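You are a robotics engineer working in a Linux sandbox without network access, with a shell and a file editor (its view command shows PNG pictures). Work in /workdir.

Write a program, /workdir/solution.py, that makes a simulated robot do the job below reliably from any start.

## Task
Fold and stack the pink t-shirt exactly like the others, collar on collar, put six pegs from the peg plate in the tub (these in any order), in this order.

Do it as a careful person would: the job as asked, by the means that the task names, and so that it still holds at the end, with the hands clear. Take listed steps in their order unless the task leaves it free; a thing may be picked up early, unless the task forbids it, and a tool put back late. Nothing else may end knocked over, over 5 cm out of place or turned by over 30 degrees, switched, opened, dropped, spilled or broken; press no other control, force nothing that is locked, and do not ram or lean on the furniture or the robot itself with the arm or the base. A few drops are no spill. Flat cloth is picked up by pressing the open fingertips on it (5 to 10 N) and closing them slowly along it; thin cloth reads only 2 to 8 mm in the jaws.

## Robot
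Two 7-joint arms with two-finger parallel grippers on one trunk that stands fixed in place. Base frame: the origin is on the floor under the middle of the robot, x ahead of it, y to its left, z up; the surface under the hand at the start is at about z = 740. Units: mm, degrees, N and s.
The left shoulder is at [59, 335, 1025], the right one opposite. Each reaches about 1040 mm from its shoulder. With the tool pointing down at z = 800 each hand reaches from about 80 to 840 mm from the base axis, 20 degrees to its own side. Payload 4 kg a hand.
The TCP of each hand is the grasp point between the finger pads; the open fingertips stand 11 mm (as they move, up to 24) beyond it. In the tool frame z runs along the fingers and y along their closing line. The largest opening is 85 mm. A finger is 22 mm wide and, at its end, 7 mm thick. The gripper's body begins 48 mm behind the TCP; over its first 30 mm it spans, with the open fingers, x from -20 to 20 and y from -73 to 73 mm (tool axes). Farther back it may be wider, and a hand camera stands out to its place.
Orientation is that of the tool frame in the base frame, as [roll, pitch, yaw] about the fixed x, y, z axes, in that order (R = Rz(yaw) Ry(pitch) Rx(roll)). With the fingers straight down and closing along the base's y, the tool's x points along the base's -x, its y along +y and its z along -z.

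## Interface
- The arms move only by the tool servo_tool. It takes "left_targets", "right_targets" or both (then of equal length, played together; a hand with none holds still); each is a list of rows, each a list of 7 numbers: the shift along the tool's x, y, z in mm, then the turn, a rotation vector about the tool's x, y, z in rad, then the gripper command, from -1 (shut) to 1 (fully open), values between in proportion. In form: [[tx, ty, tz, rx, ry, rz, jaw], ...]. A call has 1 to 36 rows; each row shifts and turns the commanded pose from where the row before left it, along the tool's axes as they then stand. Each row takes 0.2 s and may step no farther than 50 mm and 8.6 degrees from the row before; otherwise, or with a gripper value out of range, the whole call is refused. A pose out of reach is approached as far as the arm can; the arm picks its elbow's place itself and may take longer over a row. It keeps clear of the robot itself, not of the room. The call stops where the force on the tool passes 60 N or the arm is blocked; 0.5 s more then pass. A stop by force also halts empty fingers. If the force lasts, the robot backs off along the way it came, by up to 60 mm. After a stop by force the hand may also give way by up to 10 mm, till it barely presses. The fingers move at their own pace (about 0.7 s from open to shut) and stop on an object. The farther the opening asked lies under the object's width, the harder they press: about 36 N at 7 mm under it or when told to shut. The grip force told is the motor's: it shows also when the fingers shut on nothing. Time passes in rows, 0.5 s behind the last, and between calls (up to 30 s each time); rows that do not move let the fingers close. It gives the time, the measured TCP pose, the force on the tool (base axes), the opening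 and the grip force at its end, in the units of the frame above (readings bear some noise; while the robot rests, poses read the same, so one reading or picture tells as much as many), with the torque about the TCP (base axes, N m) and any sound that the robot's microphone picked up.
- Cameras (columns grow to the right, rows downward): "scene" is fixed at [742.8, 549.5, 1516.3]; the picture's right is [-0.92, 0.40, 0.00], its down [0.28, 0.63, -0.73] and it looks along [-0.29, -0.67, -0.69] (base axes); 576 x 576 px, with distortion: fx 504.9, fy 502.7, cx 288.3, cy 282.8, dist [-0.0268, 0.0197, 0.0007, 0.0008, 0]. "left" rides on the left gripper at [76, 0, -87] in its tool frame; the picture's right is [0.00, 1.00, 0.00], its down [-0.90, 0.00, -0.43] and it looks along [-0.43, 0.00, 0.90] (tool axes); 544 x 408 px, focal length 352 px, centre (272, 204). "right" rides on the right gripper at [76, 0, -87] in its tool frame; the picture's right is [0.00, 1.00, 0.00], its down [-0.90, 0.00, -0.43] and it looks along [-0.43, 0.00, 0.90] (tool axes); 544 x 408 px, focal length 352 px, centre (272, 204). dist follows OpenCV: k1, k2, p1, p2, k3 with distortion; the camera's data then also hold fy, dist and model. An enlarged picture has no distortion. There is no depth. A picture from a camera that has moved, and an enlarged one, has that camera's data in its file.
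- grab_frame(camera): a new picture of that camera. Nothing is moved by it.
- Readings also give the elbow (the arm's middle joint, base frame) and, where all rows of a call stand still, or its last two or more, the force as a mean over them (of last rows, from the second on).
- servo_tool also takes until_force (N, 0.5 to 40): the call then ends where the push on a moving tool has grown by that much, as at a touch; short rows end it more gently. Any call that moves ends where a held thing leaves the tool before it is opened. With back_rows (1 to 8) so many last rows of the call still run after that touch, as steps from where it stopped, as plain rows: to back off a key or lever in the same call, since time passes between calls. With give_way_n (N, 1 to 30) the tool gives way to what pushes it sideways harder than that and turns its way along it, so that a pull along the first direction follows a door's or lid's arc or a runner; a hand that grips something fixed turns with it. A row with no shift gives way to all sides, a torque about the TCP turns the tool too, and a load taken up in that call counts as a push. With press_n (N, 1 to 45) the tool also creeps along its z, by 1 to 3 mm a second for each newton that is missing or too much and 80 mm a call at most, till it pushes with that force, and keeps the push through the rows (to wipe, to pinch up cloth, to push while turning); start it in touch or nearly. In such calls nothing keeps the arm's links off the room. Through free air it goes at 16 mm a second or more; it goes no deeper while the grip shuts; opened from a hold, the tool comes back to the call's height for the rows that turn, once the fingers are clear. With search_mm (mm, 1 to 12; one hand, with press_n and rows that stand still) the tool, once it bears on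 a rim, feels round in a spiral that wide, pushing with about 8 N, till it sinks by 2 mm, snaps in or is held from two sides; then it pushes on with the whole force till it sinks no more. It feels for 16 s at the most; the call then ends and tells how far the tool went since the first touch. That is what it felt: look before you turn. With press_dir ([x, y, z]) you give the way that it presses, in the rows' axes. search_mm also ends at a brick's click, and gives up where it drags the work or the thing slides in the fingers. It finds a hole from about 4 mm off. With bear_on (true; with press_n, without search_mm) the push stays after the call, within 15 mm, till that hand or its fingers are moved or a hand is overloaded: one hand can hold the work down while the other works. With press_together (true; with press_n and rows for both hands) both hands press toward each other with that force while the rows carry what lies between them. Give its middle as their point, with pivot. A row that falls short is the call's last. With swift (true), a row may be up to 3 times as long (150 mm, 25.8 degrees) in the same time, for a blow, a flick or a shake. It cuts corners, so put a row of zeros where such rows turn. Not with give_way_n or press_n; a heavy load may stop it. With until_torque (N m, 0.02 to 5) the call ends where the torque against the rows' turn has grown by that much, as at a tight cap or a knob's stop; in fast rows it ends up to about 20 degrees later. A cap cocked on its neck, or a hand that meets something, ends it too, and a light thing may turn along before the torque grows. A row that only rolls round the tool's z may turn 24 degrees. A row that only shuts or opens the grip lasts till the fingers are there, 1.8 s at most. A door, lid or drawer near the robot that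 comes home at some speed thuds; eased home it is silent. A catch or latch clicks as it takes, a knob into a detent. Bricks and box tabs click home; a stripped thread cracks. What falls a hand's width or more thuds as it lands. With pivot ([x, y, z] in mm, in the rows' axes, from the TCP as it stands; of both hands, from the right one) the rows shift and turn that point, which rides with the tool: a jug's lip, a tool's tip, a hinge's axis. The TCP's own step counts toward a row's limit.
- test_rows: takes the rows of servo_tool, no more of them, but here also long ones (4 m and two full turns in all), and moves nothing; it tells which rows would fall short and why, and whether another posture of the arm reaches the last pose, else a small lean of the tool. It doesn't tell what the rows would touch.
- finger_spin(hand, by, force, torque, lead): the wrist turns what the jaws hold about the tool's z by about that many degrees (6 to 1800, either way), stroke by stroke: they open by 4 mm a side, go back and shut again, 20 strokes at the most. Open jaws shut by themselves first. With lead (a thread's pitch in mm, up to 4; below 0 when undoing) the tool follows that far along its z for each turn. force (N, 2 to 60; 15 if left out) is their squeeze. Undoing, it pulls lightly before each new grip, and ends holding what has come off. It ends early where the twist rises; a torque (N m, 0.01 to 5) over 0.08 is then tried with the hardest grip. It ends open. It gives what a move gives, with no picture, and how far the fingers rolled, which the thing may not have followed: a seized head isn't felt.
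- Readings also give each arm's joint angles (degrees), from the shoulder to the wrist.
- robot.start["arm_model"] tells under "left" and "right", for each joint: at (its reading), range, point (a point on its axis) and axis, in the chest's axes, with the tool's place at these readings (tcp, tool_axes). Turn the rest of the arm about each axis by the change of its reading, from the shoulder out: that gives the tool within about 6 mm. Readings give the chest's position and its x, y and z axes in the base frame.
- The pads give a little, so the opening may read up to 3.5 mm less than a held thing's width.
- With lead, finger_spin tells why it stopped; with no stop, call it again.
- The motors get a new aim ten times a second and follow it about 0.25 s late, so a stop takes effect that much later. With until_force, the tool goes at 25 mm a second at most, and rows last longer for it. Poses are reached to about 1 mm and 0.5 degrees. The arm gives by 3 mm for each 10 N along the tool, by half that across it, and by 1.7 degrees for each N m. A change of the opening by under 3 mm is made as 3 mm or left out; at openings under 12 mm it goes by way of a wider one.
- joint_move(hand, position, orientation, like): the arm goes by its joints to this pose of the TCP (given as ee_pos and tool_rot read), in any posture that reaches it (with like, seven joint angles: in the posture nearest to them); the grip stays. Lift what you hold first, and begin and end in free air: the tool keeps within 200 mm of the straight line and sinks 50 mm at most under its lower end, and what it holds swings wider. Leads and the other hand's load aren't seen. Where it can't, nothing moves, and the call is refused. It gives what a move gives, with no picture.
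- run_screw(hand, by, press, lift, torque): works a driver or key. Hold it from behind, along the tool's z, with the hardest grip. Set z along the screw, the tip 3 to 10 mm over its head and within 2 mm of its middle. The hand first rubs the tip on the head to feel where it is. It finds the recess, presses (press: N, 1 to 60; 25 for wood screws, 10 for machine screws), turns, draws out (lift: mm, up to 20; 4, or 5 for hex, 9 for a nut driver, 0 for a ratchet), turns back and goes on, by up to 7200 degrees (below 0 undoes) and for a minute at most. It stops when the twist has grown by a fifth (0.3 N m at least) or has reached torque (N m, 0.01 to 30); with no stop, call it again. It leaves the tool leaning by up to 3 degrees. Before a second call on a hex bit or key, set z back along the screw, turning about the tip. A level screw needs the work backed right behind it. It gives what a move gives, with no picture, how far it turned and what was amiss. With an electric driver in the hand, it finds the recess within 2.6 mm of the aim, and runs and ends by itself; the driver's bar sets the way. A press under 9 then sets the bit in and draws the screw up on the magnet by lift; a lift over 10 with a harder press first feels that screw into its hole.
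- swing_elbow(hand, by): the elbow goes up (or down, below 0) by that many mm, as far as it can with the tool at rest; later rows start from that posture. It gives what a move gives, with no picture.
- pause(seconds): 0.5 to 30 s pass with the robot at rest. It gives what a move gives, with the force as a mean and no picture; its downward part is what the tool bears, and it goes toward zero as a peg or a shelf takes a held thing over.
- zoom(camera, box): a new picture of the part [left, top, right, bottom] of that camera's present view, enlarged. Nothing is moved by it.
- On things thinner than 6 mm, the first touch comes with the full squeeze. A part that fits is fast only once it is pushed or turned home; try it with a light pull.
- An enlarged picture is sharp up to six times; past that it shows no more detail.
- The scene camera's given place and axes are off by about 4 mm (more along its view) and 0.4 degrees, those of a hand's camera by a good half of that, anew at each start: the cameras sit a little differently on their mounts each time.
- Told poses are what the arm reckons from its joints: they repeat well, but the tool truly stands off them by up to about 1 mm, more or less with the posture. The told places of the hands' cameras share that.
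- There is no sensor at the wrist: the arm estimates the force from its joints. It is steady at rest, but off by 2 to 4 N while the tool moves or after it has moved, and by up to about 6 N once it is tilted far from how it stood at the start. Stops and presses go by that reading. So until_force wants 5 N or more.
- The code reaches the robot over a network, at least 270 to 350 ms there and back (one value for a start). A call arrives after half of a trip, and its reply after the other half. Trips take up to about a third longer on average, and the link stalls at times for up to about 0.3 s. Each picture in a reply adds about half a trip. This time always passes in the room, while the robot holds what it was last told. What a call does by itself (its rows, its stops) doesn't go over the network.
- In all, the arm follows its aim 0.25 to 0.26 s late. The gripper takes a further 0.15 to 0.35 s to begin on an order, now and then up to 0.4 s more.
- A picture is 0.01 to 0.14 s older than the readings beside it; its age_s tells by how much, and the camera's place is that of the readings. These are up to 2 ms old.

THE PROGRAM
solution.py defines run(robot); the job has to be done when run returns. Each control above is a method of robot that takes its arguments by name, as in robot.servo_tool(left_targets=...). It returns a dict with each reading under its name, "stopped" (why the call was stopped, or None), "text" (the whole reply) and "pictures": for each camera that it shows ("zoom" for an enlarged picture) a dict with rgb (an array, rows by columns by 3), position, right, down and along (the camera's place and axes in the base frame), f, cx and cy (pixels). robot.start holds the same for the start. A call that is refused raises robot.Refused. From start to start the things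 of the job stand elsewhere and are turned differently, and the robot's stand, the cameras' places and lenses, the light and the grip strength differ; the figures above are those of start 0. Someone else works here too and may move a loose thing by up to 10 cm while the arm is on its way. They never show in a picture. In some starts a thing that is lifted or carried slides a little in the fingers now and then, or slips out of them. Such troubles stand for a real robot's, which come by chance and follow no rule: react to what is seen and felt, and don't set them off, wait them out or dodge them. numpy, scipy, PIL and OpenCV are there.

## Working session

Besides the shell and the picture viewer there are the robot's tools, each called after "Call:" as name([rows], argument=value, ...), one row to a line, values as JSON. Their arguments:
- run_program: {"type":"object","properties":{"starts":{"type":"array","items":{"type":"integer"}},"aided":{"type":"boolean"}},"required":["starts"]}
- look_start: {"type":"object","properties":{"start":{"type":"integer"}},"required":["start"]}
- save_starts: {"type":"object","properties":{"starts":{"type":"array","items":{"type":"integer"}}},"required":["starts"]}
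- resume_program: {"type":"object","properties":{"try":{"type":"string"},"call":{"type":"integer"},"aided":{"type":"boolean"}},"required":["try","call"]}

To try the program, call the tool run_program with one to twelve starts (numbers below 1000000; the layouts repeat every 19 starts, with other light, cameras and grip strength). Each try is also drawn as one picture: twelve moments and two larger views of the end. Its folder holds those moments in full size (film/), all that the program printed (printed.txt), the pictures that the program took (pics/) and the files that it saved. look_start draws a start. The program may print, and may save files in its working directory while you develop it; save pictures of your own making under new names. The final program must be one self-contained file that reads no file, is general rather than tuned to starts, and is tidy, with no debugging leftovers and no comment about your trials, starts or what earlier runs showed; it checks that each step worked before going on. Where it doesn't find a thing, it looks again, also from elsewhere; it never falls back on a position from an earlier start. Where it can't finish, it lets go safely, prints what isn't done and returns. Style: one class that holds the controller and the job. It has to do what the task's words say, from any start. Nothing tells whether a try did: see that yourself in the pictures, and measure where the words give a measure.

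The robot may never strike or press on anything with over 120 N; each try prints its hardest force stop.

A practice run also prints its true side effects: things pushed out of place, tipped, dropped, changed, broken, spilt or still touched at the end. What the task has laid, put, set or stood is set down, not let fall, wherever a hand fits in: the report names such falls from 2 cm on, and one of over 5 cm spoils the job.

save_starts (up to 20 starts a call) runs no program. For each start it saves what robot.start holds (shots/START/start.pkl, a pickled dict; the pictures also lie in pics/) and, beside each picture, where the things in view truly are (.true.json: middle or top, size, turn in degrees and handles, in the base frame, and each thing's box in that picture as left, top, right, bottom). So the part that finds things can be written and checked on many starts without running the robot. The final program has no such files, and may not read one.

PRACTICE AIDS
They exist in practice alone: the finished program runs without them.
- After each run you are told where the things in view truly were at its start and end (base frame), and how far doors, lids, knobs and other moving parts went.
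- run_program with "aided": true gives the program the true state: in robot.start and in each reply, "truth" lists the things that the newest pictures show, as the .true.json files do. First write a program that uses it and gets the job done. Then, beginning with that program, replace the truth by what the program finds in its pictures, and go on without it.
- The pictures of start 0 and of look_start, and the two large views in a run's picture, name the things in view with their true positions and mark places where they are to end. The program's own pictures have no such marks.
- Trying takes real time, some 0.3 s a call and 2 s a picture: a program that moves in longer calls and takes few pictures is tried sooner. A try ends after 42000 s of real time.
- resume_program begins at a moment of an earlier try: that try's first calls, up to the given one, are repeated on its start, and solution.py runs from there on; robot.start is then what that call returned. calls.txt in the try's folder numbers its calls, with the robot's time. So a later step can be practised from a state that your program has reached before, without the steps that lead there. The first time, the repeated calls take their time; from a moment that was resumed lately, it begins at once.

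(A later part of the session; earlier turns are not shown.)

```bash
cd /workdir; sed -n 1,330p src/d_job.py
```

```text
    # ------------------------------------------------------------ the lie of the table

    def survey(self):
        """Finds the pile and the free stretch of table where the shirt can be spread."""
        for hand, y in (("left", 400), ("right", -200)):
            self.swing(hand, self.pose(hand, (494, y, 1290), 0, 85, (37, 0)))
        for hand in HANDS:
            self.chart(self.picture(hand))
        self.see_pile()
        self.chart(self.views.pop())
        self.plan_spread()
        for opening in (0, 85):
            self.chart(self.view_patch(opening))
        self.plan_spread()

    def see_pile(self):
        guess, turned = self.pile, 0 if self.pile is None else self.pile[2]
        for _ in range(4):
            if guess is None:
                guess = self.search(lambda picture: find_pile(picture)[0], "the pile")
            point = np.r_[guess[:2], PILE_TOP]
            self.views.append(self.view(self.best_hand(point), point, 440))
            found, whole = find_pile(self.views[-1])
            if found is not None:
                found[2] = turned + wrap(found[2] - turned)
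            tray = find_tray(self.views[-1], found) if whole and norm(found[:2] - guess[:2]) < 50 else None
            if tray is not None:
                self.pile, self.tray = found, tray
                return
            if found is None:
                self.views.clear()
            guess = found
        raise Mishap("the pile was not found")

    def plan_spread(self):
        """Chooses the frame for the flat shirt: collar away, clear of other things and in reach of both hands."""
        inside = np.stack(np.meshgrid([-100, -35, 35, 100], np.arange(60, 400, 65)), -1).reshape(-1, 2)
        model = np.minimum(np.vstack([SHIRT[::2], inside]), [999, SHIRT_LENGTH - 10])
        necks = self.cells[::2, ::2][self.room[::2, ::2] > 0]
        options = []
        for turn in range(-16, 17, 4):
            spread = necks[:, None] + place(np.array([0, 0, 180 + turn]), model)
            cost = (np.maximum(25 - self.lookup(self.room, spread), 0) ** 2).mean(1) + 0.3 * abs(turn)
            cost += 0.05 * np.maximum(60 - self.lookup(self.room, spread[:, np.abs(model[:, 0]) > 150]).min(1), 0)
            for hand in HANDS:
                far = necks + place(np.array([0, 0, 180 + turn]), (SIDE[hand] * 142, 0))
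                cost += 0.25 * np.maximum(norm(far - SHOULDER[hand][:2]) - 930, 0)
            options.append((cost.min(), np.r_[necks[np.argmin(cost)], 180 + turn]))
        self.plan = min(options, key=lambda option: option[0])[1]
        self.folder = self.best_hand(*(self.spot(u, v) for u in (-150, 150) for v in (100, 400)))

    def spot(self, u, v, height=0):
        return np.r_[place(self.plan, (u, v)), TABLE + height]

    def view_patch(self, opening=85):
        return self.view(self.folder, self.spot(0, 190), 680, opening)

    def see_shirt(self):
        self.ring = self.search(lambda picture: find_pink(picture, TABLE + 6), "the pink shirt", [self.view_patch()])

    # ------------------------------------------------------------ handling cloth

    def touch_poses(self, hand, spot, inward, turn, opening, level, slack, centred):
        """The best poses whose fingertips stand on a spot and close along the bearing `inward`, and their costs.

        The spot moves inward and the closing line turns as far as reach, nearby things and a later `turn` demand.
        Leaning fingers touch with one edge: that edge comes on the spot, or their middle if `centred`."""
        insets, offs, tilts = [0, 6, 12, 20, 30, 42], np.arange(-slack, slack + 1, 10), np.r_[-32:25:8, 30:55:6]
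        inset, off, side, tilt = (a.ravel() for a in np.meshgrid(insets, offs, [-90, 90], tilts))
        out = outward(hand, spot)
        az = out + wrap(inward + off + side - out)
        edges = np.c_[-9 * np.clip(tilt / 16, -1, 1), 0 * az, np.full(len(az), finger_length(opening))]
        points = np.c_[spot + inset[:, None] * unit(inward) + centred * edges[:, :1] * unit(az), np.full(len(az), level)]
        poses = poses_at(points, az, tilt[:, None] * unit(az), opening, edges)
        sections = ((11, opening / 2 + 8, finger_length(opening)), (14, opening / 2 + 30, -22), (20, opening / 8 + 63, -48))
        bulk = [(x * deep, y * wide, z) for x in (-1, 1) for y in (-1, 0, 1) for deep, wide, z in sections]
        bulk = carried(poses, bulk + [(x, y, -80) for x in (-38, 60, 100) for y in (-30, 30)])
        scrape = (np.maximum(10 - self.lookup(self.tip_room, bulk), 0) * (bulk[..., 2] < TABLE + 25)
                  + np.maximum(self.margin - self.lookup(self.hand_room, bulk), 0) * (bulk[..., 2] < TUB_RIM + 8)).max(1)
        twist = np.maximum(np.abs(az - out), np.abs(az + turn - out))
        cost = (10 * strain(hand, poses) + 6 * scrape + inset + 0.8 * np.abs(off) + 0.5 * np.abs(tilt) - 0.01 * tilt
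                + 0.1 * twist + 10 * np.maximum(twist - 145, 0))
        best = np.argsort(cost)[:250]
        return poses[best], cost[best]

    def pinch(self, grips, opening=40, bias=1.0, level=TABLE, slack=30, centred=False):
        """Pinches up cloth; a grip is (spot, bearing into the cloth, turn to follow).

        With a bias of 1 the inner finger stays where it is, so the cloth beyond it is not dragged."""
        poses, costs = zip(*(self.touch_poses(hand, *grip, opening, level, slack, centred) for hand, grip in grips.items()))
        total = costs[0] if len(grips) == 1 else costs[0][:, None] + costs[1] + 5 * np.maximum(28 - gaps(*poses), 0)
        best = np.unravel_index(np.argmin(total), total.shape)
        touch = {hand: options[index] for hand, options, index in zip(grips, poses, best)}
        self.log("touch", {hand: pose[3:6] for hand, pose in touch.items()}, total.min())
        self.move({hand: [self.raised(hand, pose, 170), shifted(pose, (0, 0, 85))] for hand, pose in touch.items()})
        above = (0, 0, 30 if level > TABLE else 22)
        if not self.move({hand: shifted(pose, above) for hand, pose in touch.items()}, until_force=20):
            self.move({hand: shifted(pose, (0, 0, 120)) for hand, pose in touch.items()})
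            self.margin += 10
            raise Miss("something stands in the hand's way")
        routes = {}
        for hand, pose in touch.items():
            _, across, fingers = tool_axes(pose).T
            across = across * np.sign(across[:2] @ unit(grips[hand][1]))
            pressed = shifted(pose, (0, 0, -3))
            routes[hand] = [(pressed, 10), pressed]
            for gap in [*np.arange(opening - 14, 0, -14), 0, 0, 0]:
                rise = fingers * (finger_length(opening) - finger_length(gap))
                routes[hand].append(shifted(pressed, rise + across * bias * (opening - max(gap, 4)) / 2, gap))
        self.move(routes)
        self.confirm_grip(grips)

    def confirm_grip(self, hands):
        for _ in range(3):
            if max(self.now[hand + "_opening"] for hand in hands) > 11:
                self.now = self.robot.pause(seconds=0.7)
        if min(self.now[hand + "_opening"] for hand in hands) < EMPTY:
            self.let_go({hand: np.zeros(2) for hand in hands})
            raise Miss("the fingers caught nothing")

    def let_go(self, ways, opening=40, stroke=(6, 14)):
        """Opens the hands and draws them off, each its own way, first by a stroke (out, up) over the cloth.

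        They yield as they open, so that the finger on the cloth's side pushes no pleat into it."""
        routes = {}
        for hand, way in ways.items():
            way = np.r_[way, 0]
            start = shifted(self.aim[hand], way * 0.4 * (opening - 4), opening)
            end = shifted(start, way * stroke[0] + (0, 0, stroke[1]))
            routes[hand] = [start, start, (end, 14), self.raised(hand, shifted(end, way * 6), 50)]
        with suppress(Mishap):
            self.move(routes, resumes=2)

    def release(self):
        """After a mishap: lowers whatever the hands still hold till it rests, and lets go."""
        down = {hand: self.pose(hand, np.r_[self.tip(hand)[:2], TABLE + 15], lean=aim[4:6]) for hand, aim in self.aim.items()
                if aim[6] < 15 and self.now[hand + "_opening"] > EMPTY and self.tip(hand)[2] > TABLE + 40}
        if down:
            with suppress(Mishap):
                self.move(down, until_force=8)
        self.let_go({hand: np.zeros(2) for hand in HANDS}, opening=30)

    def arc(self, hand, target, turn, lean, rise, count=7):
        """Waypoints that carry held cloth over to a target, as a page is turned."""
        start, aim, route = self.tip(hand), self.aim[hand], []
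        for part in np.arange(1, count + 1) / count:
            way = 0.35 * (1 - np.cos(np.pi * part)) + 0.3 * part
            point = start + (target - start) * way + (0, 0, rise * norm(target - start) * np.sin(np.pi * part))
            route.append(self.pose(hand, point, aim[3] + turn * way, 0, (1 - way) * aim[4:6] + way * lean))
        return route

    def lay_with_both(self, turns, way, spans, shift=(0, 0)):
        """Lifts what both hands hold, spreads it as far as it gives, and lays it down toward the robot."""
        ahead = -unit(self.plan[2])
        azimuths = {hand: self.aim[hand][3] + turns[hand] for hand in HANDS}

        def poses(span, v, height, lean):
            points = {hand: self.spot(SIDE[hand] * span / 2 + shift[0], v + shift[1], height) for hand in HANDS}
            return {hand: self.pose(hand, points[hand], azimuths[hand], 0, lean * ahead) for hand in HANDS}

        def apart():
            return norm(self.tip("left") - self.tip("right"))

        def pull():
            return np.subtract(self.now["right_contact_force"], self.now["left_contact_force"])[:2] @ unit(self.plan[2] - 90) / 2

        widest = spans[0]
        lifted = poses(min(apart(), widest), *way[0])
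        self.move({hand: [shifted(self.aim[hand], (0, 0, 60)), lifted[hand]] for hand in HANDS})
        if not self.move(poses(widest, *way[0]), 10, until_force=8) or pull() > 3:
            widest = apart() - 2 * pull()
        self.log("spread", widest, self.now["left_contact_force"], self.now["right_contact_force"])
        holders = [hand for hand in HANDS if self.now[hand + "_opening"] > EMPTY]
        if not holders:
            raise Mishap("the shirt slipped out of both hands")
        if len(holders) == 1:  # laid down the middle, the shirt stays in reach of both hands
            widest = 0
        stations = [poses(min(span, widest), *point) for span, point in zip(spans, way)]
        self.move({hand: [station[hand] for station in stations] for hand in holders}, 45)
        self.let_go({hand: unit(heading(self.plan, (SIDE[hand], 1))) for hand in holders})

    # ------------------------------------------------------------ spreading the shirt

    def draw_out_heap(self):
        """Takes the heap by its crown and trails it over the table, which leaves the sleeves at its tail."""
        def find_heap(picture):
            ring = find_pink(picture, TABLE + 25)
            return None if ring is None else middle(ring)

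        centre = self.search(find_heap, "the pink shirt")
        hand = self.best_hand(np.r_[centre, TABLE + 65], self.spot(0, 40, 50))
        for _ in range(3):
            seen = find_heap(self.view(hand, np.r_[centre, TABLE + 25], 450))
            if seen is None:
                raise Miss("the pink shirt is not where it was")
            centre, off = seen, norm(seen - centre)
            if off < 40:
                break
        az = 21
        crown = self.pose(hand, np.r_[centre + 14 * unit(az), HEAP_TOP - 46], az, 85, 35 * unit(az))
        approach = [shifted(crown, (-50, -15, 120)), shifted(crown, (-30, -10, 50))]
        self.move({hand: [*approach, (crown, 30), shifted(crown, opening=0)]})
        self.confirm_grip([hand])
        self.trail(hand, self.plan[2] - 270)

    def trail(self, hand, az):
        """Lifts what one hand holds, turns it, and lays it down away from the robot."""
        lifted = self.pose(hand, np.r_[self.tip(hand)[:2] - (58, 5), TABLE + 370], lean=self.aim[hand][4:6])
        self.move({hand: [shifted(self.aim[hand], (-15, 0, 60)), lifted]})
        self.confirm_grip([hand])
        reach = [norm(self.spot(0, 250) - SHOULDER[each]) for each in HANDS]
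        u = np.clip(0.1 * (reach[0] - reach[1]), -45, 45)
        self.move({hand: self.pose(hand, self.spot(u, 315, 340), az)})
        self.move({hand: [self.pose(hand, self.spot(u, v, height)) for v, height in ((315, 246), (175, 136), (35, 46))]})
        self.let_go({hand: np.zeros(2)}, opening=70)

    def turn_round(self):
        """Takes a flat shirt below its middle and trails it the other way round."""
        self.pinch({self.folder: (place(self.frame, (0, 300)), self.frame[2], 0)}, bias=0, slack=10)
        az = self.aim[self.folder][3]
        self.trail(self.folder, az - np.copysign(180, az - outward(self.folder, self.tip(self.folder))))

    def corners(self, left, right=None):
        """For each hand, the corner in its reach that lies farthest along a way (out to its own side, along v)."""
        found = {}
        for hand, (out, down) in zip(HANDS, (left, right or left)):
            reach = norm(self.ring - SHOULDER[hand][:2])
            near = reach < max(PINCH_REACH, reach.min() + 20)
            found[hand] = corner(self.ring, unit(heading(self.plan, (SIDE[hand] * out, down))), near)
        return found

    def span(self, *ways):
        """The two corners' distance, and how far the outline strays from the line between them."""
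        left, right = (tip for tip, _ in self.corners(*ways).values())
        return norm(left - right), cKDTree(self.ring).query(np.linspace(left, right, 20))[0].max()

    def spread(self, *ways):
        """Hangs the shirt from two corners. Held by its sleeves, it comes to lie with its hem at the far end."""
        grips = {hand: (tip + 16 * inward, bearing(inward), 0) for hand, (tip, inward) in self.corners(*ways).items()}
        self.pinch(grips, bias=0.5, slack=70)
        short = [np.clip(norm(self.spot(SIDE[hand] * 140, 90)[:2] - SHOULDER[hand][:2]) - 865, 0, 45) for hand in HANDS]
        shift = (0.7 * (short[0] - short[1]), max(short))
        self.lay_with_both(dict.fromkeys(HANDS, 0), SLEEVE_LAY, [400, 400, 400, 400, 340, 290], shift)

    def turn_over_by_hem(self):
        turns = {hand: -90 * SIDE[hand] for hand in HANDS}
        self.pinch({hand: (tip + 16 * inward, heading(self.plan, (-SIDE[hand], 1)), turns[hand])
                    for hand, (tip, inward) in self.corners(FAR_CORNER).items()}, bias=0.5)
        self.lay_with_both(turns, HEM_LAY, [SHIRT_WIDTH - 40] * len(HEM_LAY))

    def lay_anew(self, step, *ways):
        """Does a step that lays the shirt down anew, and looks how it lies then, even if the step broke off."""
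        try:
            self.retry(lambda: step(*ways), self.see_shirt)
        except Mishap:
            self.release()
        self.see_shirt()

    def bring_out_hem(self, *ways):
        """Spreads the shirt by ever better holds till its hem lies straight across the far end.

        After a lay from other places than the sleeves, one of these has flopped out to the side or forms the far tip."""
        for attempt in range(7):
            self.lay_anew(self.spread, *ways)
            width, bow = self.span(FAR_CORNER)
            self.log("hem", attempt, ways, width, bow)
            if -52 < width - SHIRT_WIDTH < 15 and bow < 25:
                return
            ways = [SIDE_TIP]
            if attempt and self.span(SIDE_TIP)[0] < 420:
                ways = max([(FAR_TIP, NEAR_CORNER), (NEAR_CORNER, FAR_TIP)], key=lambda pair: self.span(*pair))
        raise Mishap("the shirt's sleeves were not found")

    def flatten(self):
        """Lays the shirt out again and again till it lies flat on its front, collar at the far end."""
        self.retry(self.draw_out_heap, self.views.clear)
        self.see_shirt()
        way = NEAR_CORNER
        for worst in (11, 14, 18, 24):
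            self.bring_out_hem(way)
            self.lay_anew(self.turn_over_by_hem)
            self.frame, misfit = fit_shirt(self.ring)
            body, collar = np.abs(SHIRT[:, 0]) < SHIRT_WIDTH / 2 + 1, SHIRT[:, 1] < 20
            self.log("fit", self.frame - self.plan, misfit.mean(), misfit[body].mean(), misfit[collar].mean())
            nearer, askew = local(self.plan, self.frame[:2])[1], abs(wrap(self.frame[2] - self.plan[2]))
            if max(misfit[body].mean(), misfit[collar].mean(), 0.45 * nearer) < worst and askew < 20:
                return
            way = SLEEVE_TIP
        raise Mishap("the shirt would not lie flat")

    # ------------------------------------------------------------ folding

    def track(self, still):
        """Looks again and moves the shirt's frame with the part of the outline that should be unchanged."""
        before = local(self.frame, self.ring[::6])
        self.see_shirt()
        frame, _ = register(before[still(*before.T)], self.ring, self.frame)
        self.log("track", frame - self.frame)
        self.frame = frame

    def edge(self, side, v):
        """How far out the outline lies on one side at a level v."""
        outline = local(self.frame, self.ring)
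        level = np.abs(outline[:, 1] - v) < 15
        return (side * outline[level, 0]).max() if level.any() else 0.0

    def side_corner(self, side, down, among):
        return corner(self.ring, unit(heading(self.frame, (side, down))), among(local(self.frame, self.ring)[:, 1]))

    def carry_over(self, side, target, height, turn, lean):
        """Turns the held part of one side over onto the shirt's back and lets go."""
        hand, over = self.folder, unit(heading(self.frame, (-side, 0)))
        self.move({hand: self.arc(hand, np.r_[place(self.frame, target), TABLE + height], turn, -lean * over, 0.36)}, 35)
        self.let_go({hand: over}, 28)
        self.track(lambda u, v: side * u < 55)
        self.log("edges", [self.edge(side, v) for v in (60, 130, 200, 300, 400)])

    def fold_hem_corner(self, side, crease):
        tip, inward = self.side_corner(side, 0.7, lambda v: v > 300)
        self.pinch({self.folder: (tip + 16 * inward, bearing(inward), -70 * side)})
        u, v = local(self.frame, self.tip(self.folder)[:2])
        self.log("hem tip", local(self.frame, tip), bearing(inward), "held", u, v)
        self.carry_over(side, (side * (2 * crease - 4) - u, v - 5), 16, -70 * side, 35)
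        if self.edge(side, 420) > crease + 40:
            raise Miss("a corner of the hem did not stay folded")

    def fold_sleeve(self, side, crease, reach):
        """`reach` tells how far out the sleeve's tip would lie if it were smoothed."""
        tip = local(self.frame, self.side_corner(side, 0, lambda v: v < 260)[0])
        self.pinch({self.folder: (place(self.frame, tip + (-13 * side, 4)), heading(self.frame, (-side, 0.1)), 0)}, slack=60)
```

```bash
cd /workdir; sed -n 330,600p src/d_job.py; cat src/e_pegs.py
```

```text
        self.pinch({self.folder: (place(self.frame, tip + (-13 * side, 4)), heading(self.frame, (-side, 0.1)), 0)}, slack=60)
        u, v = local(self.frame, self.tip(self.folder)[:2])
        self.log("sleeve tip", tip, "held", u, v, "line", crease)
        self.carry_over(side, (side * (2 * crease - reach) + tip[0] - u, v - SLEEVE_PULL), 18 if side > 0 else 26, 0, 45)
        if max(self.edge(side, v) for v in range(60, 260, 25)) > crease + 45:
            raise Miss("a sleeve did not stay folded")

    def fold_sides(self):
        """Folds each side in, the hem first. The second crease makes up half of what the first is off."""
        crease = CREASE
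        for side, climb in ((1, 0), (-1, 8)):
            reach = 0.3 * SLEEVE_REACH + 0.7 * max(self.edge(side, v) for v in range(60, 200, 25)) + climb
            self.retry(lambda: self.fold_hem_corner(side, crease), self.see_shirt)
            self.retry(lambda: self.fold_sleeve(side, crease, reach), self.see_shirt)
            if max(self.edge(side, v) for v in (370, 400, 420)) > crease + 25:
                self.retry(lambda: self.fold_hem_corner(side, crease), self.see_shirt)
            crease += np.clip(0.5 * (crease + 2 - np.mean([self.edge(side, v) for v in (80, 150, 220)])), -8, 8)

    def pinch_end(self, frame, turns, **options):
        """Takes the end of the shirt that a frame's v points to by its two corners. Gives the places held."""
        outline = local(frame, self.ring)
        end = outline[outline[:, 1] > outline[:, 1].max() - 45, 0]
        leftward, grips = np.sign(unit(frame[2] - 90)[1]), {}
        for hand in HANDS:
            u = (end.max() + end.min()) / 2 + leftward * SIDE[hand] * max(np.ptp(end) / 2 - 24, 57)
            v = outline[np.abs(outline[:, 0] - np.clip(u, end.min(), end.max())) < 12, 1].max()
            grips[hand] = (place(frame, (u, v - 16)), frame[2] + 180, turns[hand])
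        self.pinch(grips, slack=10, **options)
        return np.array([local(frame, self.tip(hand)[:2]) for hand in HANDS])

    def fold_in_half(self):
        """Brings the hem up to the collar with both hands, or as near to it as each can reach."""
        up = -unit(self.frame[2])
        held = self.pinch_end(self.frame, dict.fromkeys(HANDS, 0), bias=0.5)
        centre = np.mean([self.edge(1, v) - self.edge(-1, v) for v in (70, 100, 130)]) / 2 + HEM_DRIFT
        routes = {}
        for hand, (u, v) in zip(HANDS, held - (held[:, 0].mean() - centre, 0)):
            stop, lean = HEM_STOP + np.clip(SHIRT_LENGTH - 28 - v, -10, 30), self.aim[hand][4:6] + 25 * up
            for short in range(0, 50, 7):
                end = np.r_[place(self.frame, (u, stop + short)), TABLE + 24]
                if norm(self.pose(hand, end, lean=lean)[4:6]) < 72:
                    break
            self.log("half", hand, u, v, stop, short)
            routes[hand] = self.arc(hand, end, 0, lean, 0.36, 8)
        self.move(routes, 35)
        self.let_go(dict.fromkeys(HANDS, up), 34, (13, 2))

    def see_packet(self):
        """The frame of the folded shirt (its middle, with v toward the fold) and its width and length."""
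        self.see_shirt()
        centre, _, _, along = box(self.ring)
        packet = np.r_[centre, self.frame[2] + wrap(along - self.frame[2], 90)]
        size = np.ptp(local(packet, self.ring), axis=0)
        self.log("packet", packet, size, "in frame", local(self.frame, self.ring).min(0), local(self.frame, self.ring).max(0))
        if not (np.abs(size - (PILE_WIDTH + 8, PILE_LENGTH + 4)) < 38).all():
            raise Mishap("the folded shirt has not the size of the others")
        return packet, size

    # ------------------------------------------------------------ stacking

    def plan_tray(self, packet, size):
        """The tray's way to where both hands can lay the shirt on it: it slides, turns on the spot and slides on."""
        home = self.tray
        overhang = (self.cells[..., 0] > max(self.front - 110, 150)) & (self.cells[..., 0] < self.front + 20)
        free = self.table | overhang | (np.abs(local(home, self.cells)) < TRAY_HALF + 22).all(-1)
        room = clearance(ndimage.binary_closing(free, iterations=4) & (np.abs(local(packet, self.cells)) > size / 2).any(-1))
        spots = self.cells[::3, ::3][room[::3, ::3] > 90]
        spots = spots[local(packet, spots)[:, 0] < 120]
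        parts = np.linspace(0, 1, 11)[1:, None, None]

        def crowding(frames):
            rims = place(frames[..., None, :], TRAY[::5])
            gap, jut = self.lookup(room, rims).min(-1), self.front - rims[..., 0].min(-1)
            return 4 * np.maximum(20 - gap, 0) + 0.7 * np.maximum(jut - 25, 0)

        def stretch(frames, hand, u):
            wrists = place(frames, (u, TRAY_HALF[1] + 60))
            reach, to_wall = norm(wrists - SHOULDER[hand][:2]), wrists[..., 1] - self.wall
            return np.maximum(285 - reach, 0) + 0.4 * np.maximum(reach - 700, 0) + 3 * np.maximum(90 - to_wall, 0)

        options = []
        for yaw in (-190, -180, -170, -160):
            ends = np.c_[spots, np.full(len(spots), yaw)]
            cost = crowding(ends) + 0.02 * norm(spots - home[:2]) + 0.4 * abs(yaw + 175)
            for hand, (v, most) in product(HANDS, ((148, 970), (-92, 920))):
                tips = place(ends, (SIDE[hand] * 66, v))
                reach = norm(tips - SHOULDER[hand][:2])
                cost += sum(weight * np.maximum(reach - most - over, 0) for over, weight in ((-120, 0.15), (0, 1), (25, 10)))
                cost += 0.5 * np.maximum(240 - tips[:, 0], 0)
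            for hand, u in product(HANDS, (-78, 78)):
                whole = [0, 0, 360 * (hand == "left")]
                total = cost + stretch(ends, hand, u)
                way = [home, np.c_[spots, np.full(len(spots), home[2])], ends + whole, ends[np.argmin(total)] + whole]
                legs = [(a + parts * (b - a), norm((b - a)[:, :2])) for a, b in zip(way, way[1:])]
                detour = sum((crowding(frames) + stretch(frames, hand, u)).max(0) + 0.02 * length for frames, length in legs)
                best = np.argmin(detour)
                options.append((total.min() + detour[best], [way[1][best], way[2][best], way[3]]))
        self.log("tray plans", sorted(option[0] for option in options)[:3])
        return min(options, key=lambda option: option[0])[1]

    @staticmethod
    def rim_poses(trays, grip, gap, inside):
        """Poses astride the rim at the tray's collar end, the inner finger so far inside it."""
        u, twist, *lean = grip
        height = max(0.5 - (gap + 7) * np.sin(np.radians(lean[1])), 3) + max(11 * np.sin(np.radians(abs(lean[0]))), 1.5)
        points = np.c_[place(trays, (u, TRAY_HALF[1] - inside)), np.full(len(trays), TABLE + height)]
        inner = (0, -np.sin(np.radians(twist)) * gap / 2, finger_length(gap))
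        return poses_at(points, trays[:, 2] + twist, place(trays * [0, 0, 1], lean), gap, [inner])

    def tray_grip(self, way):
        """The tray's frames along a way, and the hand and the grip that take it along with the least effort."""
        trays = [self.tray]
        for goal in way:
            change = goal - trays[-1]
            trays.extend(np.linspace(trays[-1], goal, 2 + int(max(norm(change[:2]) / 40, abs(change[2]) / 7)))[1:])
        trays = np.array(trays)

        def effort(hand, *grip):
            poses = self.rim_poses(trays, grip, 4, 4)
            twist = np.abs(poses[:, 3] - [outward(hand, pose) for pose in poses]).max()
            wall = np.maximum(self.wall + 75 - (poses[:, 1] - WRIST_TO_TCP * tool_axes(poses)[:, 1, 2]), 0)
            u, _, sideways, inward = grip
            over_pile = max(inward - 4 + np.sign(u) * sideways / 3, 0) if inward > 4 else 0
            return (3 * (strain(hand, poses) + wall).max() + 0.5 * abs(sideways) + 2 * (inward + 12) + 20 * over_pile
                    + 0.1 * twist + 5 * max(twist - 135, 0))

        grips = product(HANDS, (-78, 78), (-270, -90, 90, 270), range(-48, 49, 12), (-12, -4, 4, 8, 12))
        cost, hand, *grip = min((effort(*grip), *grip) for grip in grips)
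        return cost, trays, hand, grip

    def move_tray(self, way, look):
        """Takes the tray through the frames of `way`: in one grip if a hand can, else in a new one for each leg."""
        for leg in [way] if self.tray_grip(way)[0] < 70 else [[goal] for goal in way]:
            for near in (8, 22, 26, 30, 40):
                misses = [norm((goal - self.tray) * (1, 1, 2)) for goal in leg]
                if misses[-1] < near:
                    break
                try:
                    self.slide_tray(leg[np.argmin(misses):])
                except Mishap:
                    self.release()
                look()
            else:
                raise Mishap("the tray would not move")

    def slide_tray(self, way):
        """Takes the tray by its rim and slides it through the frames of `way`."""
        _, trays, hand, grip = self.tray_grip(way)
        self.log("tray", trays[0], *way, "grip", hand, grip)
        astride, held = self.rim_poses(trays[:1], grip, 26, 12)[0], self.rim_poses(trays, grip, 4, 4)
        held[:, 6] = 0
        self.alone(hand, self.raised(hand, astride, 160), astride)
        self.move({hand: [self.raised(hand, astride, 75), shifted(astride, (0, 0, 20))]})
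        if not self.move({hand: astride}, 8, until_force=10) and self.aim[hand][2] > astride[2] + 3:
            self.move({hand: self.raised(hand, astride, 120)})
            raise Miss("the fingers did not get round the tray's rim")
        self.move({hand: [(astride + held[0]) / 2, held[0], held[0], held[0]]})
        self.confirm_grip([hand])
        try:
            self.move({hand: list(held[1:])}, 25, resumes=0)
        finally:  # if the rim slips out on the way, the tray stays about where the hand stopped
            self.follow_tray(trays[np.argmin(norm(held[:, :4] - self.aim[hand][:4]))])
        astride = self.rim_poses(trays[-1:], grip, 20, 8)[0]
        self.move({hand: [astride, astride, (shifted(astride, (0, 0, 25)), 15), self.raised(hand, astride, 110)]})

    def follow_tray(self, tray):
        self.pile = np.r_[place(tray, local(self.tray, self.pile[:2])), self.pile[2] + tray[2] - self.tray[2]]
        self.tray = tray

    def transfer(self, packet, size):
        """Lifts the folded shirt by its fold and draws it over the collar end of the pile, which turns it face up."""
        turn = wrap(self.pile[2] - packet[2])
        twists = {hand: turn - outward(hand, self.pile) + outward(hand, packet) for hand in HANDS}
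        self.tip_room = np.minimum(self.tip_room, (np.abs(local(self.tray, self.cells)) - TRAY_HALF).max(-1) + 6)
        held = self.pinch_end(packet, twists, opening=46, bias=0, centred=True)
        outline, line = local(packet, self.ring), held[:, 1].mean()
        shoulders = outline[outline[:, 1] < 0, 0]
        offsets = dict(zip(HANDS, held - ((shoulders.min() + shoulders.max()) / 4, line)))
        pinched = dict(self.aim)
        start = np.r_[place(packet, (0, line)), packet[2]]
        end = np.r_[place(self.pile, (0, FOLD_GAIN + size[1] / 2 - line - (PILE_LENGTH + size[1]) / 4)), packet[2] + turn]
        self.log("transfer", held, "turn", turn)

        def holding(hand, frame, z, trail):
            """The pose at a station: the frame between the hands, its height, and how far the fingers trail.

            The hand that grips nearer to the fold stands higher while the shirt hangs, and farther on once it lies."""
            u, nearer = offsets[hand]
            ahead, above = nearer * unit(90 - 90 * trail / STACK_LAY[-1][2])
            lean = place(frame * [0, 0, 1], local(start * [0, 0, 1], pinched[hand][4:6]) + (0, trail))
            az = pinched[hand][3] + frame[2] - start[2]
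            pose = self.pose(hand, np.r_[place(frame, (u, -ahead)), z + above], az, 0, lean, shun=[90 * SIDE[hand]])
            return shifted(pose, (0, 0, 11 * abs(tool_axes(pose)[2, 0])))

        def carry(stations):
            return {hand: [holding(hand, *station) for station in stations] for hand in HANDS}

        def along(frame, v):
            return np.r_[place(frame, (0, v)), frame[2]]

        lift = [(along(start, -25), TABLE + 80, 0), (along(start, -90), TABLE + 230, 0)]
        across = np.linspace(along(start, -60), along(end, STACK_LAY[0][0]), 7)
        self.move(carry(lift + [(frame, PILE_TOP + 245, 0) for frame in across]), 40)
        self.move(carry([(along(end, v), PILE_TOP + height, trail) for v, height, trail in STACK_LAY]), 30)
        self.log("laid", {hand: self.aim[hand][3:6] for hand in HANDS})
        self.leave_stack()

    def leave_stack(self):
        self.let_go({hand: unit(heading(self.pile, (0.3 * SIDE[hand], -1))) for hand in HANDS}, 24, (8, 22))

    def draw_onto_pile(self):
        """If the shirt came to lie short of the pile's far edge, draws it there by its fold."""
        far = self.pile + (0, 0, 180)
        if self.ring is None or not 20 < PILE_LENGTH / 2 - local(far, self.ring)[:, 1].max() < 120:
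            return
        held = self.pinch_end(far, dict.fromkeys(HANDS, 0), opening=46, bias=0, level=PILE_TOP)
        self.log("draw", held)
        routes = {}
        for hand, u in zip(HANDS, held[:, 0] - held[:, 0].mean()):
            end = np.r_[place(far, (u, PILE_LENGTH / 2 - 16 - FOLD_GAIN)), PILE_TOP + 20]
            routes[hand] = self.arc(hand, end, 0, self.aim[hand][4:6] + 25 * unit(self.pile[2]), 0.4, 4)
        self.move(routes, 20)
        self.leave_stack()
        self.see_stack()

    def see_stack(self):
        """Looks at the tray once the pink shirt should be on it."""
        for distance in (440, 620):
            point = np.r_[self.pile[:2], PILE_TOP]
            picture = self.view(self.best_hand(point), point, distance)
            self.ring = find_pink(picture, PILE_TOP + 18)
            for centre in [self.tray[:2]] + ([] if self.ring is None else [middle(self.ring)]):
                tray = find_tray(picture, np.r_[centre, self.tray[2]])
                if tray is not None:
                    self.log("tray moved", tray - self.tray)
                    return self.follow_tray(tray)

    def check_stack(self):
        if self.ring is None:
            raise Mishap("the shirt is not on the pile")
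        outline = local(self.pile, self.ring)
        beyond = np.array([-outline.min(0), outline.max(0)]) - (PILE_WIDTH / 2, PILE_LENGTH / 2)
        self.log("stacked", self.pile, beyond, "fill", area(self.ring) / np.prod(box(self.ring)[1:3]))
        if np.abs(beyond).max() > 25:
            print(f"Not done: squaring the pink shirt on the pile (an edge is {np.abs(beyond).max():.0f} mm off)")

    def stack(self):
        """The pile stands out of one hand's reach and faces away, so its tray is fetched and put back afterwards."""
        self.see_pile()
        home, way = self.tray, self.plan_tray(*self.see_packet())
        try:
            self.move_tray(way, self.see_pile)
            self.retry(lambda: self.transfer(*self.see_packet()), self.see_pile)
            self.see_stack()
            self.retry(self.draw_onto_pile, self.see_stack)
        except Mishap:
            self.release()
            self.see_stack()
            raise
        finally:
            self.move_tray([way[1], way[0], home] if abs(self.tray[2] - home[2]) > 30 else [home], self.see_stack)
        self.check_stack()

    def do_shirt(self):
        self.survey()
        self.flatten()
        self.fold_sides()
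        self.retry(self.fold_in_half, self.see_shirt)
        self.stack()

    # ------------------------------------------------------------ pegs

    def see_tub(self):
        for _ in range(3):
            point = np.r_[self.search(find_tub, "the tub"), TUB_RIM]
            guess = find_tub(self.view(self.best_hand(point), point, 520))
            if guess is not None:
                return guess
            self.views.clear()
        raise Mishap("the tub was not found")

    def loose_pegs(self, picture, tub):
        return [peg for peg in find_pegs(picture) if TUB_RADIUS + 8 < norm(peg[:2] - tub) < 520]

    def peg_pose(self, hand, peg, height, opening):
        out = outward(hand, peg)
        az = out + wrap(peg[2] - out, 180)
        return self.pose(hand, np.r_[peg[:2], PEG_FOOT + height], az, opening, shun=(az - 90, az + 90))

    def check_peg(self, hand):
        if self.now[hand + "_opening"] < PEG_HELD:
            raise Miss("the peg is not in the fingers")

    def take_peg(self, hand, peg, tub):
        """Hovers over the peg till it lies still under the fingers, then grips it across its middle."""
        for _ in range(4):
            hover = self.peg_pose(hand, peg, 125, 31)
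            self.move({hand: [shifted(self.aim[hand], (0, 0, max(0, hover[2] - self.aim[hand][2]))), hover]})
            seen = self.loose_pegs(self.picture(hand), tub)
            if not seen:
                raise Miss("a peg is not where it was")
            nearest = min(seen, key=lambda other: norm(other[:2] - peg[:2]))
            peg, off = nearest, norm(nearest[:2] - peg[:2])
            if off < 14:
                break
        grip = self.peg_pose(hand, peg, 4, 31)
        self.log("peg", peg, off)
        self.move({hand: shifted(grip, (0, 0, 26))})
        if not self.move({hand: grip}, 12, until_force=10) and self.tip(hand)[2] > PEG_FOOT + 10:
            self.move({hand: shifted(grip, (0, 0, 120))})
            raise Miss("the fingers landed on something beside a peg")
        self.move({hand: shifted(self.aim[hand], opening=PEG_GRIP)})
        self.move({hand: shifted(self.aim[hand], (0, 0, 125))}, 35)
        self.check_peg(hand)
        return peg

    def put_peg(self, hand, peg, tub, count):
        """Lowers the held peg into the tub, where pegs lie in crossed layers of two. Gives the tub's place."""
        layer, side = divmod(min(count, PEGS - 1), 2)
        width, tilt = self.now[hand + "_opening"], self.aim[hand][4:6] @ unit(self.aim[hand][3])
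        az = outward(hand, tub) + (35 if layer % 2 else -35)
        height = 80
        for _ in range(6):
            self.move({hand: self.pose(hand, np.r_[tub, TUB_RIM + height], az, lean=tilt * unit(az))})
            self.check_peg(hand)
            seen = find_tub(self.picture(hand))
            if seen is not None and height == 80 and norm(seen - tub) < 20:
                break
            tub, height = (tub, min(height + 150, 380)) if seen is None else (seen, 80)
        else:
            self.move({hand: self.peg_pose(hand, peg, 125, PEG_GRIP)})
            raise Mishap("the tub was not found")
        tub = seen
        spot = tub + (20 * side - 10) * unit(az + 90)
        height = max(TUB_FLOOR + layer * PEG_HEIGHT + 5, TUB_RIM - 58)
        down = self.pose(hand, np.r_[spot, height], az, lean=tilt * unit(az))
        self.log("tub", tub, "layer", layer)
        self.move({hand: [shifted(down, (0, 0, TUB_RIM + 20 - height)), shifted(down, (0, 0, 28))]}, 35)
        self.move({hand: down}, 10, until_force=6)
        opened = shifted(self.aim[hand], opening=width + 7)
        self.move({hand: [opened, opened, (shifted(opened, (0, 0, 25)), 12), shifted(opened, (0, 0, 130))]})
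        return tub

    def see_pegs(self, row, tub):
        """The hand for the pegs at a place, and the pegs that it sees there, in the order of their row."""
        hand = self.best_hand(np.r_[row, PEG_FOOT], np.r_[tub, TUB_FLOOR])
        pegs = self.loose_pegs(self.view(hand, np.r_[row, PEG_FOOT], 520), tub)
        self.log("pegs", len(pegs), hand)
        return hand, sorted(pegs, key=lambda peg: peg[:2] @ unit(pegs[0][2] + 90))

    def do_pegs(self):
        """Goes on till six pegs are put in and none is seen lying outside the tub."""
        tub, row, count = self.see_tub(), None, 0
        for _ in range(PEGS + 4):
            if row is None:
                row = self.search(lambda picture: self.loose_pegs(picture, tub) or None, f"peg number {count + 1}")[0][:2]
            hand, pegs = self.see_pegs(row, tub)
            pegs = [peg for peg in pegs if count < PEGS or norm(peg[:2] - row) < 200]
            if not pegs and count >= PEGS:
                return
            row = np.mean(pegs, 0)[:2] if pegs else None
            self.views.clear()
            with suppress(Miss):
                for peg in pegs:
                    tub = self.put_peg(hand, self.take_peg(hand, peg, tub), tub, count)
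                    count += 1
        raise Mishap("some still lie outside the tub")

    # ------------------------------------------------------------ the job

    def run(self):
        """Takes the steps in their order, and stops at one that cannot be finished."""
        steps = {"folding and stacking the pink shirt": self.do_shirt, "putting the pegs in the tub": self.do_pegs}
        for name in list(steps):
            try:
                steps[name]()
            except Exception as mishap:
                self.release()
                print(f"Not done: {', '.join(steps)} ({mishap})")
                return
            del steps[name]


def run(robot):
    Job(robot).run()
```

```bash
cd /workdir; cat tmp/face.py; echo ------; cat tmp/slips.py; echo ------; cat tmp/hybrid.py; echo -----; cat tmp/ed.py; echo ----; cat tmp/dry39.py; echo ---; cat strip.py; cat build.sh; cat mk.py; echo; cat tmp/strip_run.py; ls runs | tail -30
```

```text
import sys; sys.path.insert(0,'/workdir'); sys.path.insert(0,'/workdir/tmp')
from flat import *
R=pickle.load(open('tmp/states.pkl','rb'))
body, collar = np.abs(SHIRT[:, 0]) < SHIRT_WIDTH / 2 + 1, SHIRT[:, 1] < 20
L=sorted((round(m.mean(),1),round(wrap(fr[2]-plan[2])),k) for k,plan,p,ring,fr,m in R)
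print([l for l in L if 10<l[0]<32 and abs(l[1])<45]); print(sum(l[0]<=10 for l in L), [l for l in L if l[0]<=14 and abs(l[1])>15])
T=[]
for k,plan,p,ring,fr,m in R:
    if k[:3] in('039','038') and m.mean()<14 and abs(wrap(fr[2]-plan[2]))<30:
        im=ortho(p,fr,n=220,half=110,cv=60); cv2.putText(im,k,(2,212),0,.45,(0,255,255),1); T.append(im)
per=8
while len(T)%per: T.append(T[0]*0)
cv2.imwrite('tmp/v.png',np.vstack([np.hstack(T[i:i+per]) for i in range(0,len(T),per)]))
------
import sys; sys.path.insert(0,'/workdir')
from devjob import *
V={400:('sleeve','left'),405:('sleeve','left'),401:('sleeve','right'),410:('sleeve','right'),402:('hem','left'),429:('hem','left'),
   409:('hem','right'),415:('hemlate','right'),403:('drop',''),404:('flip',''),424:('flip','')}
class Slip(Dev):
    way=None; n=0; drawn=False
    def drop(s,h):
        s.log('INJECT',h); o=shifted(s.aim[h],opening=30); c=shifted(o,opening=0)
        Dev.move(s,{h:[o]*6+[c]*3})
    def lay_with_both(s,turns,way,*a):
        s.way='sleeve' if way is SLEEVE_LAY else 'hem'; s.n=0
        Dev.lay_with_both(s,turns,way,*a); s.way=None
    def trail(s,h,az):
        s.way='drop'; s.n=0; Dev.trail(s,h,az); s.way=None
    def move(s,routes,step=48.,resumes=8,**o):
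        kind,h=V.get(s.start,('',''))
        if s.way and resumes==8:
            s.n+=1
            if kind==s.way and s.n==(3 if kind=='drop' else 2):
                V.pop(s.start); h=h or next(iter(routes)); r=Dev.move(s,routes,step,resumes,**o) if kind!='drop' else None
                s.drop(h)
                if kind!='drop': return r
            elif kind=='hemlate' and s.way=='hem' and s.n==3:
                V.pop(s.start); Dev.move(s,{k:r[:4] for k,r in routes.items()},step); s.drop(h); routes={k:r[4:] for k,r in routes.items()}
        return Dev.move(s,routes,step,resumes,**o)
    def draw_out_heap(s):
        if s.drawn: return s.turn_round()
        Dev.draw_out_heap(s); s.drawn=True
def go(d):
    d.survey(); d.flatten()
    if V.get(d.start,'  ')[0]=='flip':
        d.flatten(); d.flatten()
    d.log('DONE')
run=guard(go,cls=Slip)
------
import sys; sys.path.insert(0,'/workdir')
from devjob import *
import glob
from vis import loadpic
class Hybrid(Dev):
    """replays the recorded pictures up to LAST, then goes on live"""
    live=False
    def __init__(s,robot):
        Dev.__init__(s,robot); s.real=s.now
        s.now=dict(pickle.load(open('/workdir/shots/0/start.pkl','rb')))
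        for h in HANDS: s.now[h+'_opening']=4.; s.now[h+'_contact_force']=[0,0,0]
        s.fs=[f for f in sorted(glob.glob(f'/workdir/runs/{TRY}/pics/*.json')) if 'scene' not in f and '/000_' not in f and 'true' not in f and int(os.path.basename(f)[:3])<=LAST]
    def picture(s,hand):
        if s.live: return Dev.picture(s,hand)
        p=loadpic(s.fs.pop(0)[:-5])
        if not s.fs:
            s.live=True; s.now=s.real; s.log('LIVE',{h:s.aim[h]-s.measured(h,s.aim[h][3]) for h in HANDS})
        return {k:(np.array(v) if isinstance(v,list) else v) for k,v in p.items()}
    def move(s,routes,step=48.,resumes=8,**o):
        if s.live: return Dev.move(s,routes,step,resumes,**o)
        for h,r in routes.items():
            g=r[-1] if isinstance(r,list) else r; s.aim[h]=np.array(g[0] if isinstance(g,tuple) else g)
        return True
    def swing(s,h,p):
        if s.live: return Dev.swing(s,h,p)
        s.aim[h][:6]=p[:6]
    def straighten(s,h):
        if s.live: Dev.straighten(s,h)
run=guard(lambda d:d.do_shirt(),cls=Hybrid)
-----
def sub(f,a,b,n=1):
    s=open(f).read(); assert s.count(a)>=1,(f,a)
    if n==1: assert s.count(a)==1,(f,a,s.count(a))
    open(f,'w').write(s.replace(a,b))
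def between(f,a,b,new):
    s=open(f).read(); i=s.index(a); j=s.index(b,i) if b else len(s); open(f,'w').write(s[:i]+new+s[j:])
A,B,C,D,E=[f'/workdir/src/{x}.py' for x in ('a_head','b_see','c_arm','d_job','e_pegs')]
----
import sys,os; sys.path.insert(0,'/workdir'); sys.path.insert(0,'/workdir/tmp')
import fake,solution,pickle,numpy as np
from job import *
out=pickle.load(open('tmp/flat_all.pkl','rb'))
class Fk(fake.Fake):
    def grab_frame(s,camera):
        st=solution.stage(); d=sys._getframe(1).f_locals['s'].d
        if 'see_shirt' in st:
            plan,P=s.seq.pop(0); p=dict(P); p['position']=np.array(p['position'])+np.r_[d.plan[:2]-plan[:2],0]
        elif 'see_pile' in st: p=s.P['04pile'] if 'sweep' not in st else s.P['03s']
        elif st[0]=='draw_out_heap': p=s.P['00s' if s.off[1]>=100 else '01s']
        else: p=s.P[('00s' if camera=='left' else '01s') if d.plan is None else '05patch']
        return dict(s.st,pictures={camera:p})
def G(k,*i): return [(out[k][0],out[k][1][j]) for j in i]
for st,seq in ((424,G('028_310',0,1,2)*3),(405,G('038_893006',0,1,2,3,4)+G('028_310',1,2)),(415,G('038_19016',0,1,2)),(403,G('038_58904',0,1,2))):
    os.makedirs(f'/tmp/fake_start{st}',exist_ok=True); os.chdir(f'/tmp/fake_start{st}'); os.system('rm -f *'); f=Fk(st); f.seq=seq; solution.run(f); print(st,round(f.st['time_s']))
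    os.system("grep -E '^> (hem|fit|INJ|DONE|touch)|Error|Mishap' log.txt")
---
"""job.py without its log lines -> final.py"""
import re,os
os.system('sh build.sh')
s='\n'.join(l for l in open('job.py').read().split('\n') if not re.match(r'\s*self\.log\(',l))
open('final.py','w').write(s)
compile(s,'final.py','exec')
cat src/a_head.py src/b_see.py src/c_arm.py src/d_job.py src/e_pegs.py > job.py
"""mk.py 'lambda start: {...}' : job.py + inlined logger -> self-contained solution.py"""
import sys,os
os.system('sh build.sh')
s=open('job.py').read(); s=s[:s.index('def run(robot):')]
s+='''
import os,time,pickle,traceback,sys
class Spy:
    def __init__(s,robot,d): s.r=robot; s.d=d; s.Refused=robot.Refused; s.start=robot.start
    def __getattr__(s,n):
        def call(**k):
            try: r=getattr(s.r,n)(**k)
            except s.Refused as e: s.d.log('REFUSED',n,str(e)[:200]); raise
            s.d.after(n,k,r); return r
        return call
def stage():
    f=sys._getframe(); names=[]
    while f:
        if f.f_code.co_qualname.startswith('Job.'): names.append(f.f_code.co_name)
        f=f.f_back
    return [n for n in names[::-1] if n not in('run','do_shirt','move','picture','view_patch','view','retry','<lambda>','flatten','fold_sides','<listcomp>','<dictcomp>')]
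'''
d=open('devjob.py').read(); d=d[d.index('class Dev(Job):'):d.index('    def peek(s')]
d=d.replace("s.start=int(re.search(r'start(\\d+)',os.getcwd()).group(1))","s.start=int((re.search(r'start(\\d+)',os.getcwd()) or [0,0])[1])")
s+=d+'''    def peek(s,X,half=170):
        p=s.raw.start['pictures']['scene']; e=np.array(X,float)-p['position']; c=np.array([e@p['right'],e@p['down']])/(e@p['along'])*p['f']+[p['cx'],p['cy']]; r=half*p['f']/norm(e)
        c=np.clip(c,r,575-r); s.robot.zoom(camera='scene',box=[int(v) for v in (c[0]-r,c[1]-r,c[0]+r,c[1]+r)])
def run(robot):
    d=Dev(robot); K=(%s)(d.start); globals().update(K); print(K,file=d.f)
    try:
        d.run()
        if d.pile is not None: d.peek(np.r_[d.pile[:2],PILE_TOP],200)
    except Exception: print(traceback.format_exc(),file=d.f,flush=True); print('EXC')
'''%(sys.argv[1] if sys.argv[1:] else 'lambda s:{}')
open('solution.py','w').write(s); compile(s,'s','exec')

# strip_run.py RUN starts... : all see_shirt pictures of dev runs, one row a start
import sys; sys.path.insert(0,'/workdir'); sys.path.insert(0,'/workdir/tmp')
from flat import *
n=int(os.environ.get('N',200)); per=int(os.environ.get('PER',9)); rows=[]
for st in sys.argv[2:]:
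    r=f'runs/{sys.argv[1]}_start{st}'; T=[]
    for f in sorted(glob.glob(r+'/p*.pkl')):
        d=pickle.load(open(f,'rb'))
        if 'see_shirt' not in d['stage'] or 'sweep' in d['stage']: continue
        p={k:(np.array(v) if isinstance(v,list) else v) for k,v in d['pic'].items()}
        im=ortho(p,d['plan'],n=n,half=330,cv=230); cv2.putText(im,f"{st} {os.path.basename(f)[:3]} {d['stage'][0][:5]}",(2,12),0,.42,(0,255,255),1); T.append(im)
    while len(T)%per: T.append(T[0]*0)
    rows+=[np.hstack(T[i:i+per]) for i in range(0,len(T),per)]
cv2.imwrite('tmp/v.png',np.vstack(rows))
036_start393
036_start395
036_start396
036_start500003
036_start777781
037_start123457
038_start14774
038_start1717
038_start19016
038_start228022
038_start380225
038_start4768
038_start503513
038_start58904
038_start633337
038_start779071
038_start893006
038_start97851
039_start400
039_start401
039_start402
039_start403
039_start404
039_start405
039_start409
039_start410
039_start415
039_start424
039_start429
039_start893006
```

```bash
cd /workdir; python3 tmp/tubs.py 038; diff tmp/src038/d_job.py src/d_job.py; diff tmp/src038/a_head.py src/a_head.py
```

```text
172a173,177
>         holders = [hand for hand in HANDS if self.now[hand + "_opening"] > EMPTY]
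>         if not holders:
>             raise Mishap("the shirt slipped out of both hands")
>         if len(holders) == 1:  # laid down the middle, the shirt stays in reach of both hands
>             widest = 0
174,175c179,180
<         self.move({hand: [station[hand] for station in stations] for hand in HANDS}, 45)
<         self.let_go({hand: unit(heading(self.plan, (SIDE[hand], 1))) for hand in HANDS})
---
>         self.move({hand: [station[hand] for station in stations] for hand in holders}, 45)
>         self.let_go({hand: unit(heading(self.plan, (SIDE[hand], 1))) for hand in holders})
199c204,208
<         lifted = self.pose(hand, np.r_[centre - (45, 0), TABLE + 370], lean=crown[4:6])
---
>         self.trail(hand, self.plan[2] - 270)
> 
>     def trail(self, hand, az):
>         """Lifts what one hand holds, turns it, and lays it down away from the robot."""
>         lifted = self.pose(hand, np.r_[self.tip(hand)[:2] - (58, 5), TABLE + 370], lean=self.aim[hand][4:6])
200a210
>         self.confirm_grip([hand])
203c213
<         self.move({hand: self.pose(hand, self.spot(u, 315, 340), self.plan[2] - 270)})
---
>         self.move({hand: self.pose(hand, self.spot(u, 315, 340), az)})
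207,213c217,239
<     def corners(self, across, down):
<         """For each hand, the outline's corner that lies farthest to its side and along v in this proportion."""
<         return {hand: corner(self.ring, unit(heading(self.plan, (SIDE[hand] * across, down)))) for hand in HANDS}
< 
<     def spread_by_sleeves(self, down):
<         """Hangs the shirt from its sleeves and lays it with the hem at the far end, but in easy reach of both hands."""
<         grips = {hand: (tip + 16 * inward, bearing(inward), 0) for hand, (tip, inward) in self.corners(1, down).items()}
---
>     def turn_round(self):
>         """Takes a flat shirt below its middle and trails it the other way round."""
>         self.pinch({self.folder: (place(self.frame, (0, 300)), self.frame[2], 0)}, bias=0, slack=10)
>         az = self.aim[self.folder][3]
>         self.trail(self.folder, az - np.copysign(180, az - outward(self.folder, self.tip(self.folder))))
> 
>     def corners(self, left, right=None):
>         """For each hand, the corner in its reach that lies farthest along a way (out to its own side, along v)."""
>         found = {}
>         for hand, (out, down) in zip(HANDS, (left, right or left)):
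>             reach = norm(self.ring - SHOULDER[hand][:2])
>             near = reach < max(PINCH_REACH, reach.min() + 20)
>             found[hand] = corner(self.ring, unit(heading(self.plan, (SIDE[hand] * out, down))), near)
>         return found
> 
>     def span(self, *ways):
>         """The two corners' distance, and how far the outline strays from the line between them."""
>         left, right = (tip for tip, _ in self.corners(*ways).values())
>         return norm(left - right), cKDTree(self.ring).query(np.linspace(left, right, 20))[0].max()
> 
>     def spread(self, *ways):
>         """Hangs the shirt from two corners. Held by its sleeves, it comes to lie with its hem at the far end."""
>         grips = {hand: (tip + 16 * inward, bearing(inward), 0) for hand, (tip, inward) in self.corners(*ways).items()}
222c248
<                     for hand, (tip, inward) in self.corners(0.6, -1).items()}, bias=0.5)
---
>                     for hand, (tip, inward) in self.corners(FAR_CORNER).items()}, bias=0.5)
224a251,273
>     def lay_anew(self, step, *ways):
>         """Does a step that lays the shirt down anew, and looks how it lies then, even if the step broke off."""
>         try:
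>             self.retry(lambda: step(*ways), self.see_shirt)
>         except Mishap:
>             self.release()
>         self.see_shirt()
> 
>     def bring_out_hem(self, *ways):
>         """Spreads the shirt by ever better holds till its hem lies straight across the far end.
> 
>         After a lay from other places than the sleeves, one of these has flopped out to the side or forms the far tip."""
>         for attempt in range(7):
>             self.lay_anew(self.spread, *ways)
>             width, bow = self.span(FAR_CORNER)
>             self.log("hem", attempt, ways, width, bow)
>             if -52 < width - SHIRT_WIDTH < 15 and bow < 25:
>                 return
>             ways = [SIDE_TIP]
>             if attempt and self.span(SIDE_TIP)[0] < 420:
>                 ways = max([(FAR_TIP, NEAR_CORNER), (NEAR_CORNER, FAR_TIP)], key=lambda pair: self.span(*pair))
>         raise Mishap("the shirt's sleeves were not found")
> 
228d276
<         down = 0.55
229a278
>         way = NEAR_CORNER
231,234c280,281
<             self.retry(lambda: self.spread_by_sleeves(down), self.see_shirt)
<             self.see_shirt()
<             self.retry(self.turn_over_by_hem, self.see_shirt)
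<             self.see_shirt()
---
>             self.bring_out_hem(way)
>             self.lay_anew(self.turn_over_by_hem)
241c288
<             down = -0.2
---
>             way = SLEEVE_TIP
26a27
> PINCH_REACH = 970.0  # how far from its shoulder a hand can pinch cloth on the table
47a49,51
> 
> # Directions in which a hand seeks a corner of the shirt's outline: out to its own side, and toward the robot.
> NEAR_CORNER, SIDE_TIP, SLEEVE_TIP, FAR_CORNER, FAR_TIP = (1, 0.55), (1, 0.2), (1, -0.2), (0.6, -1), (0.2, -1)
```

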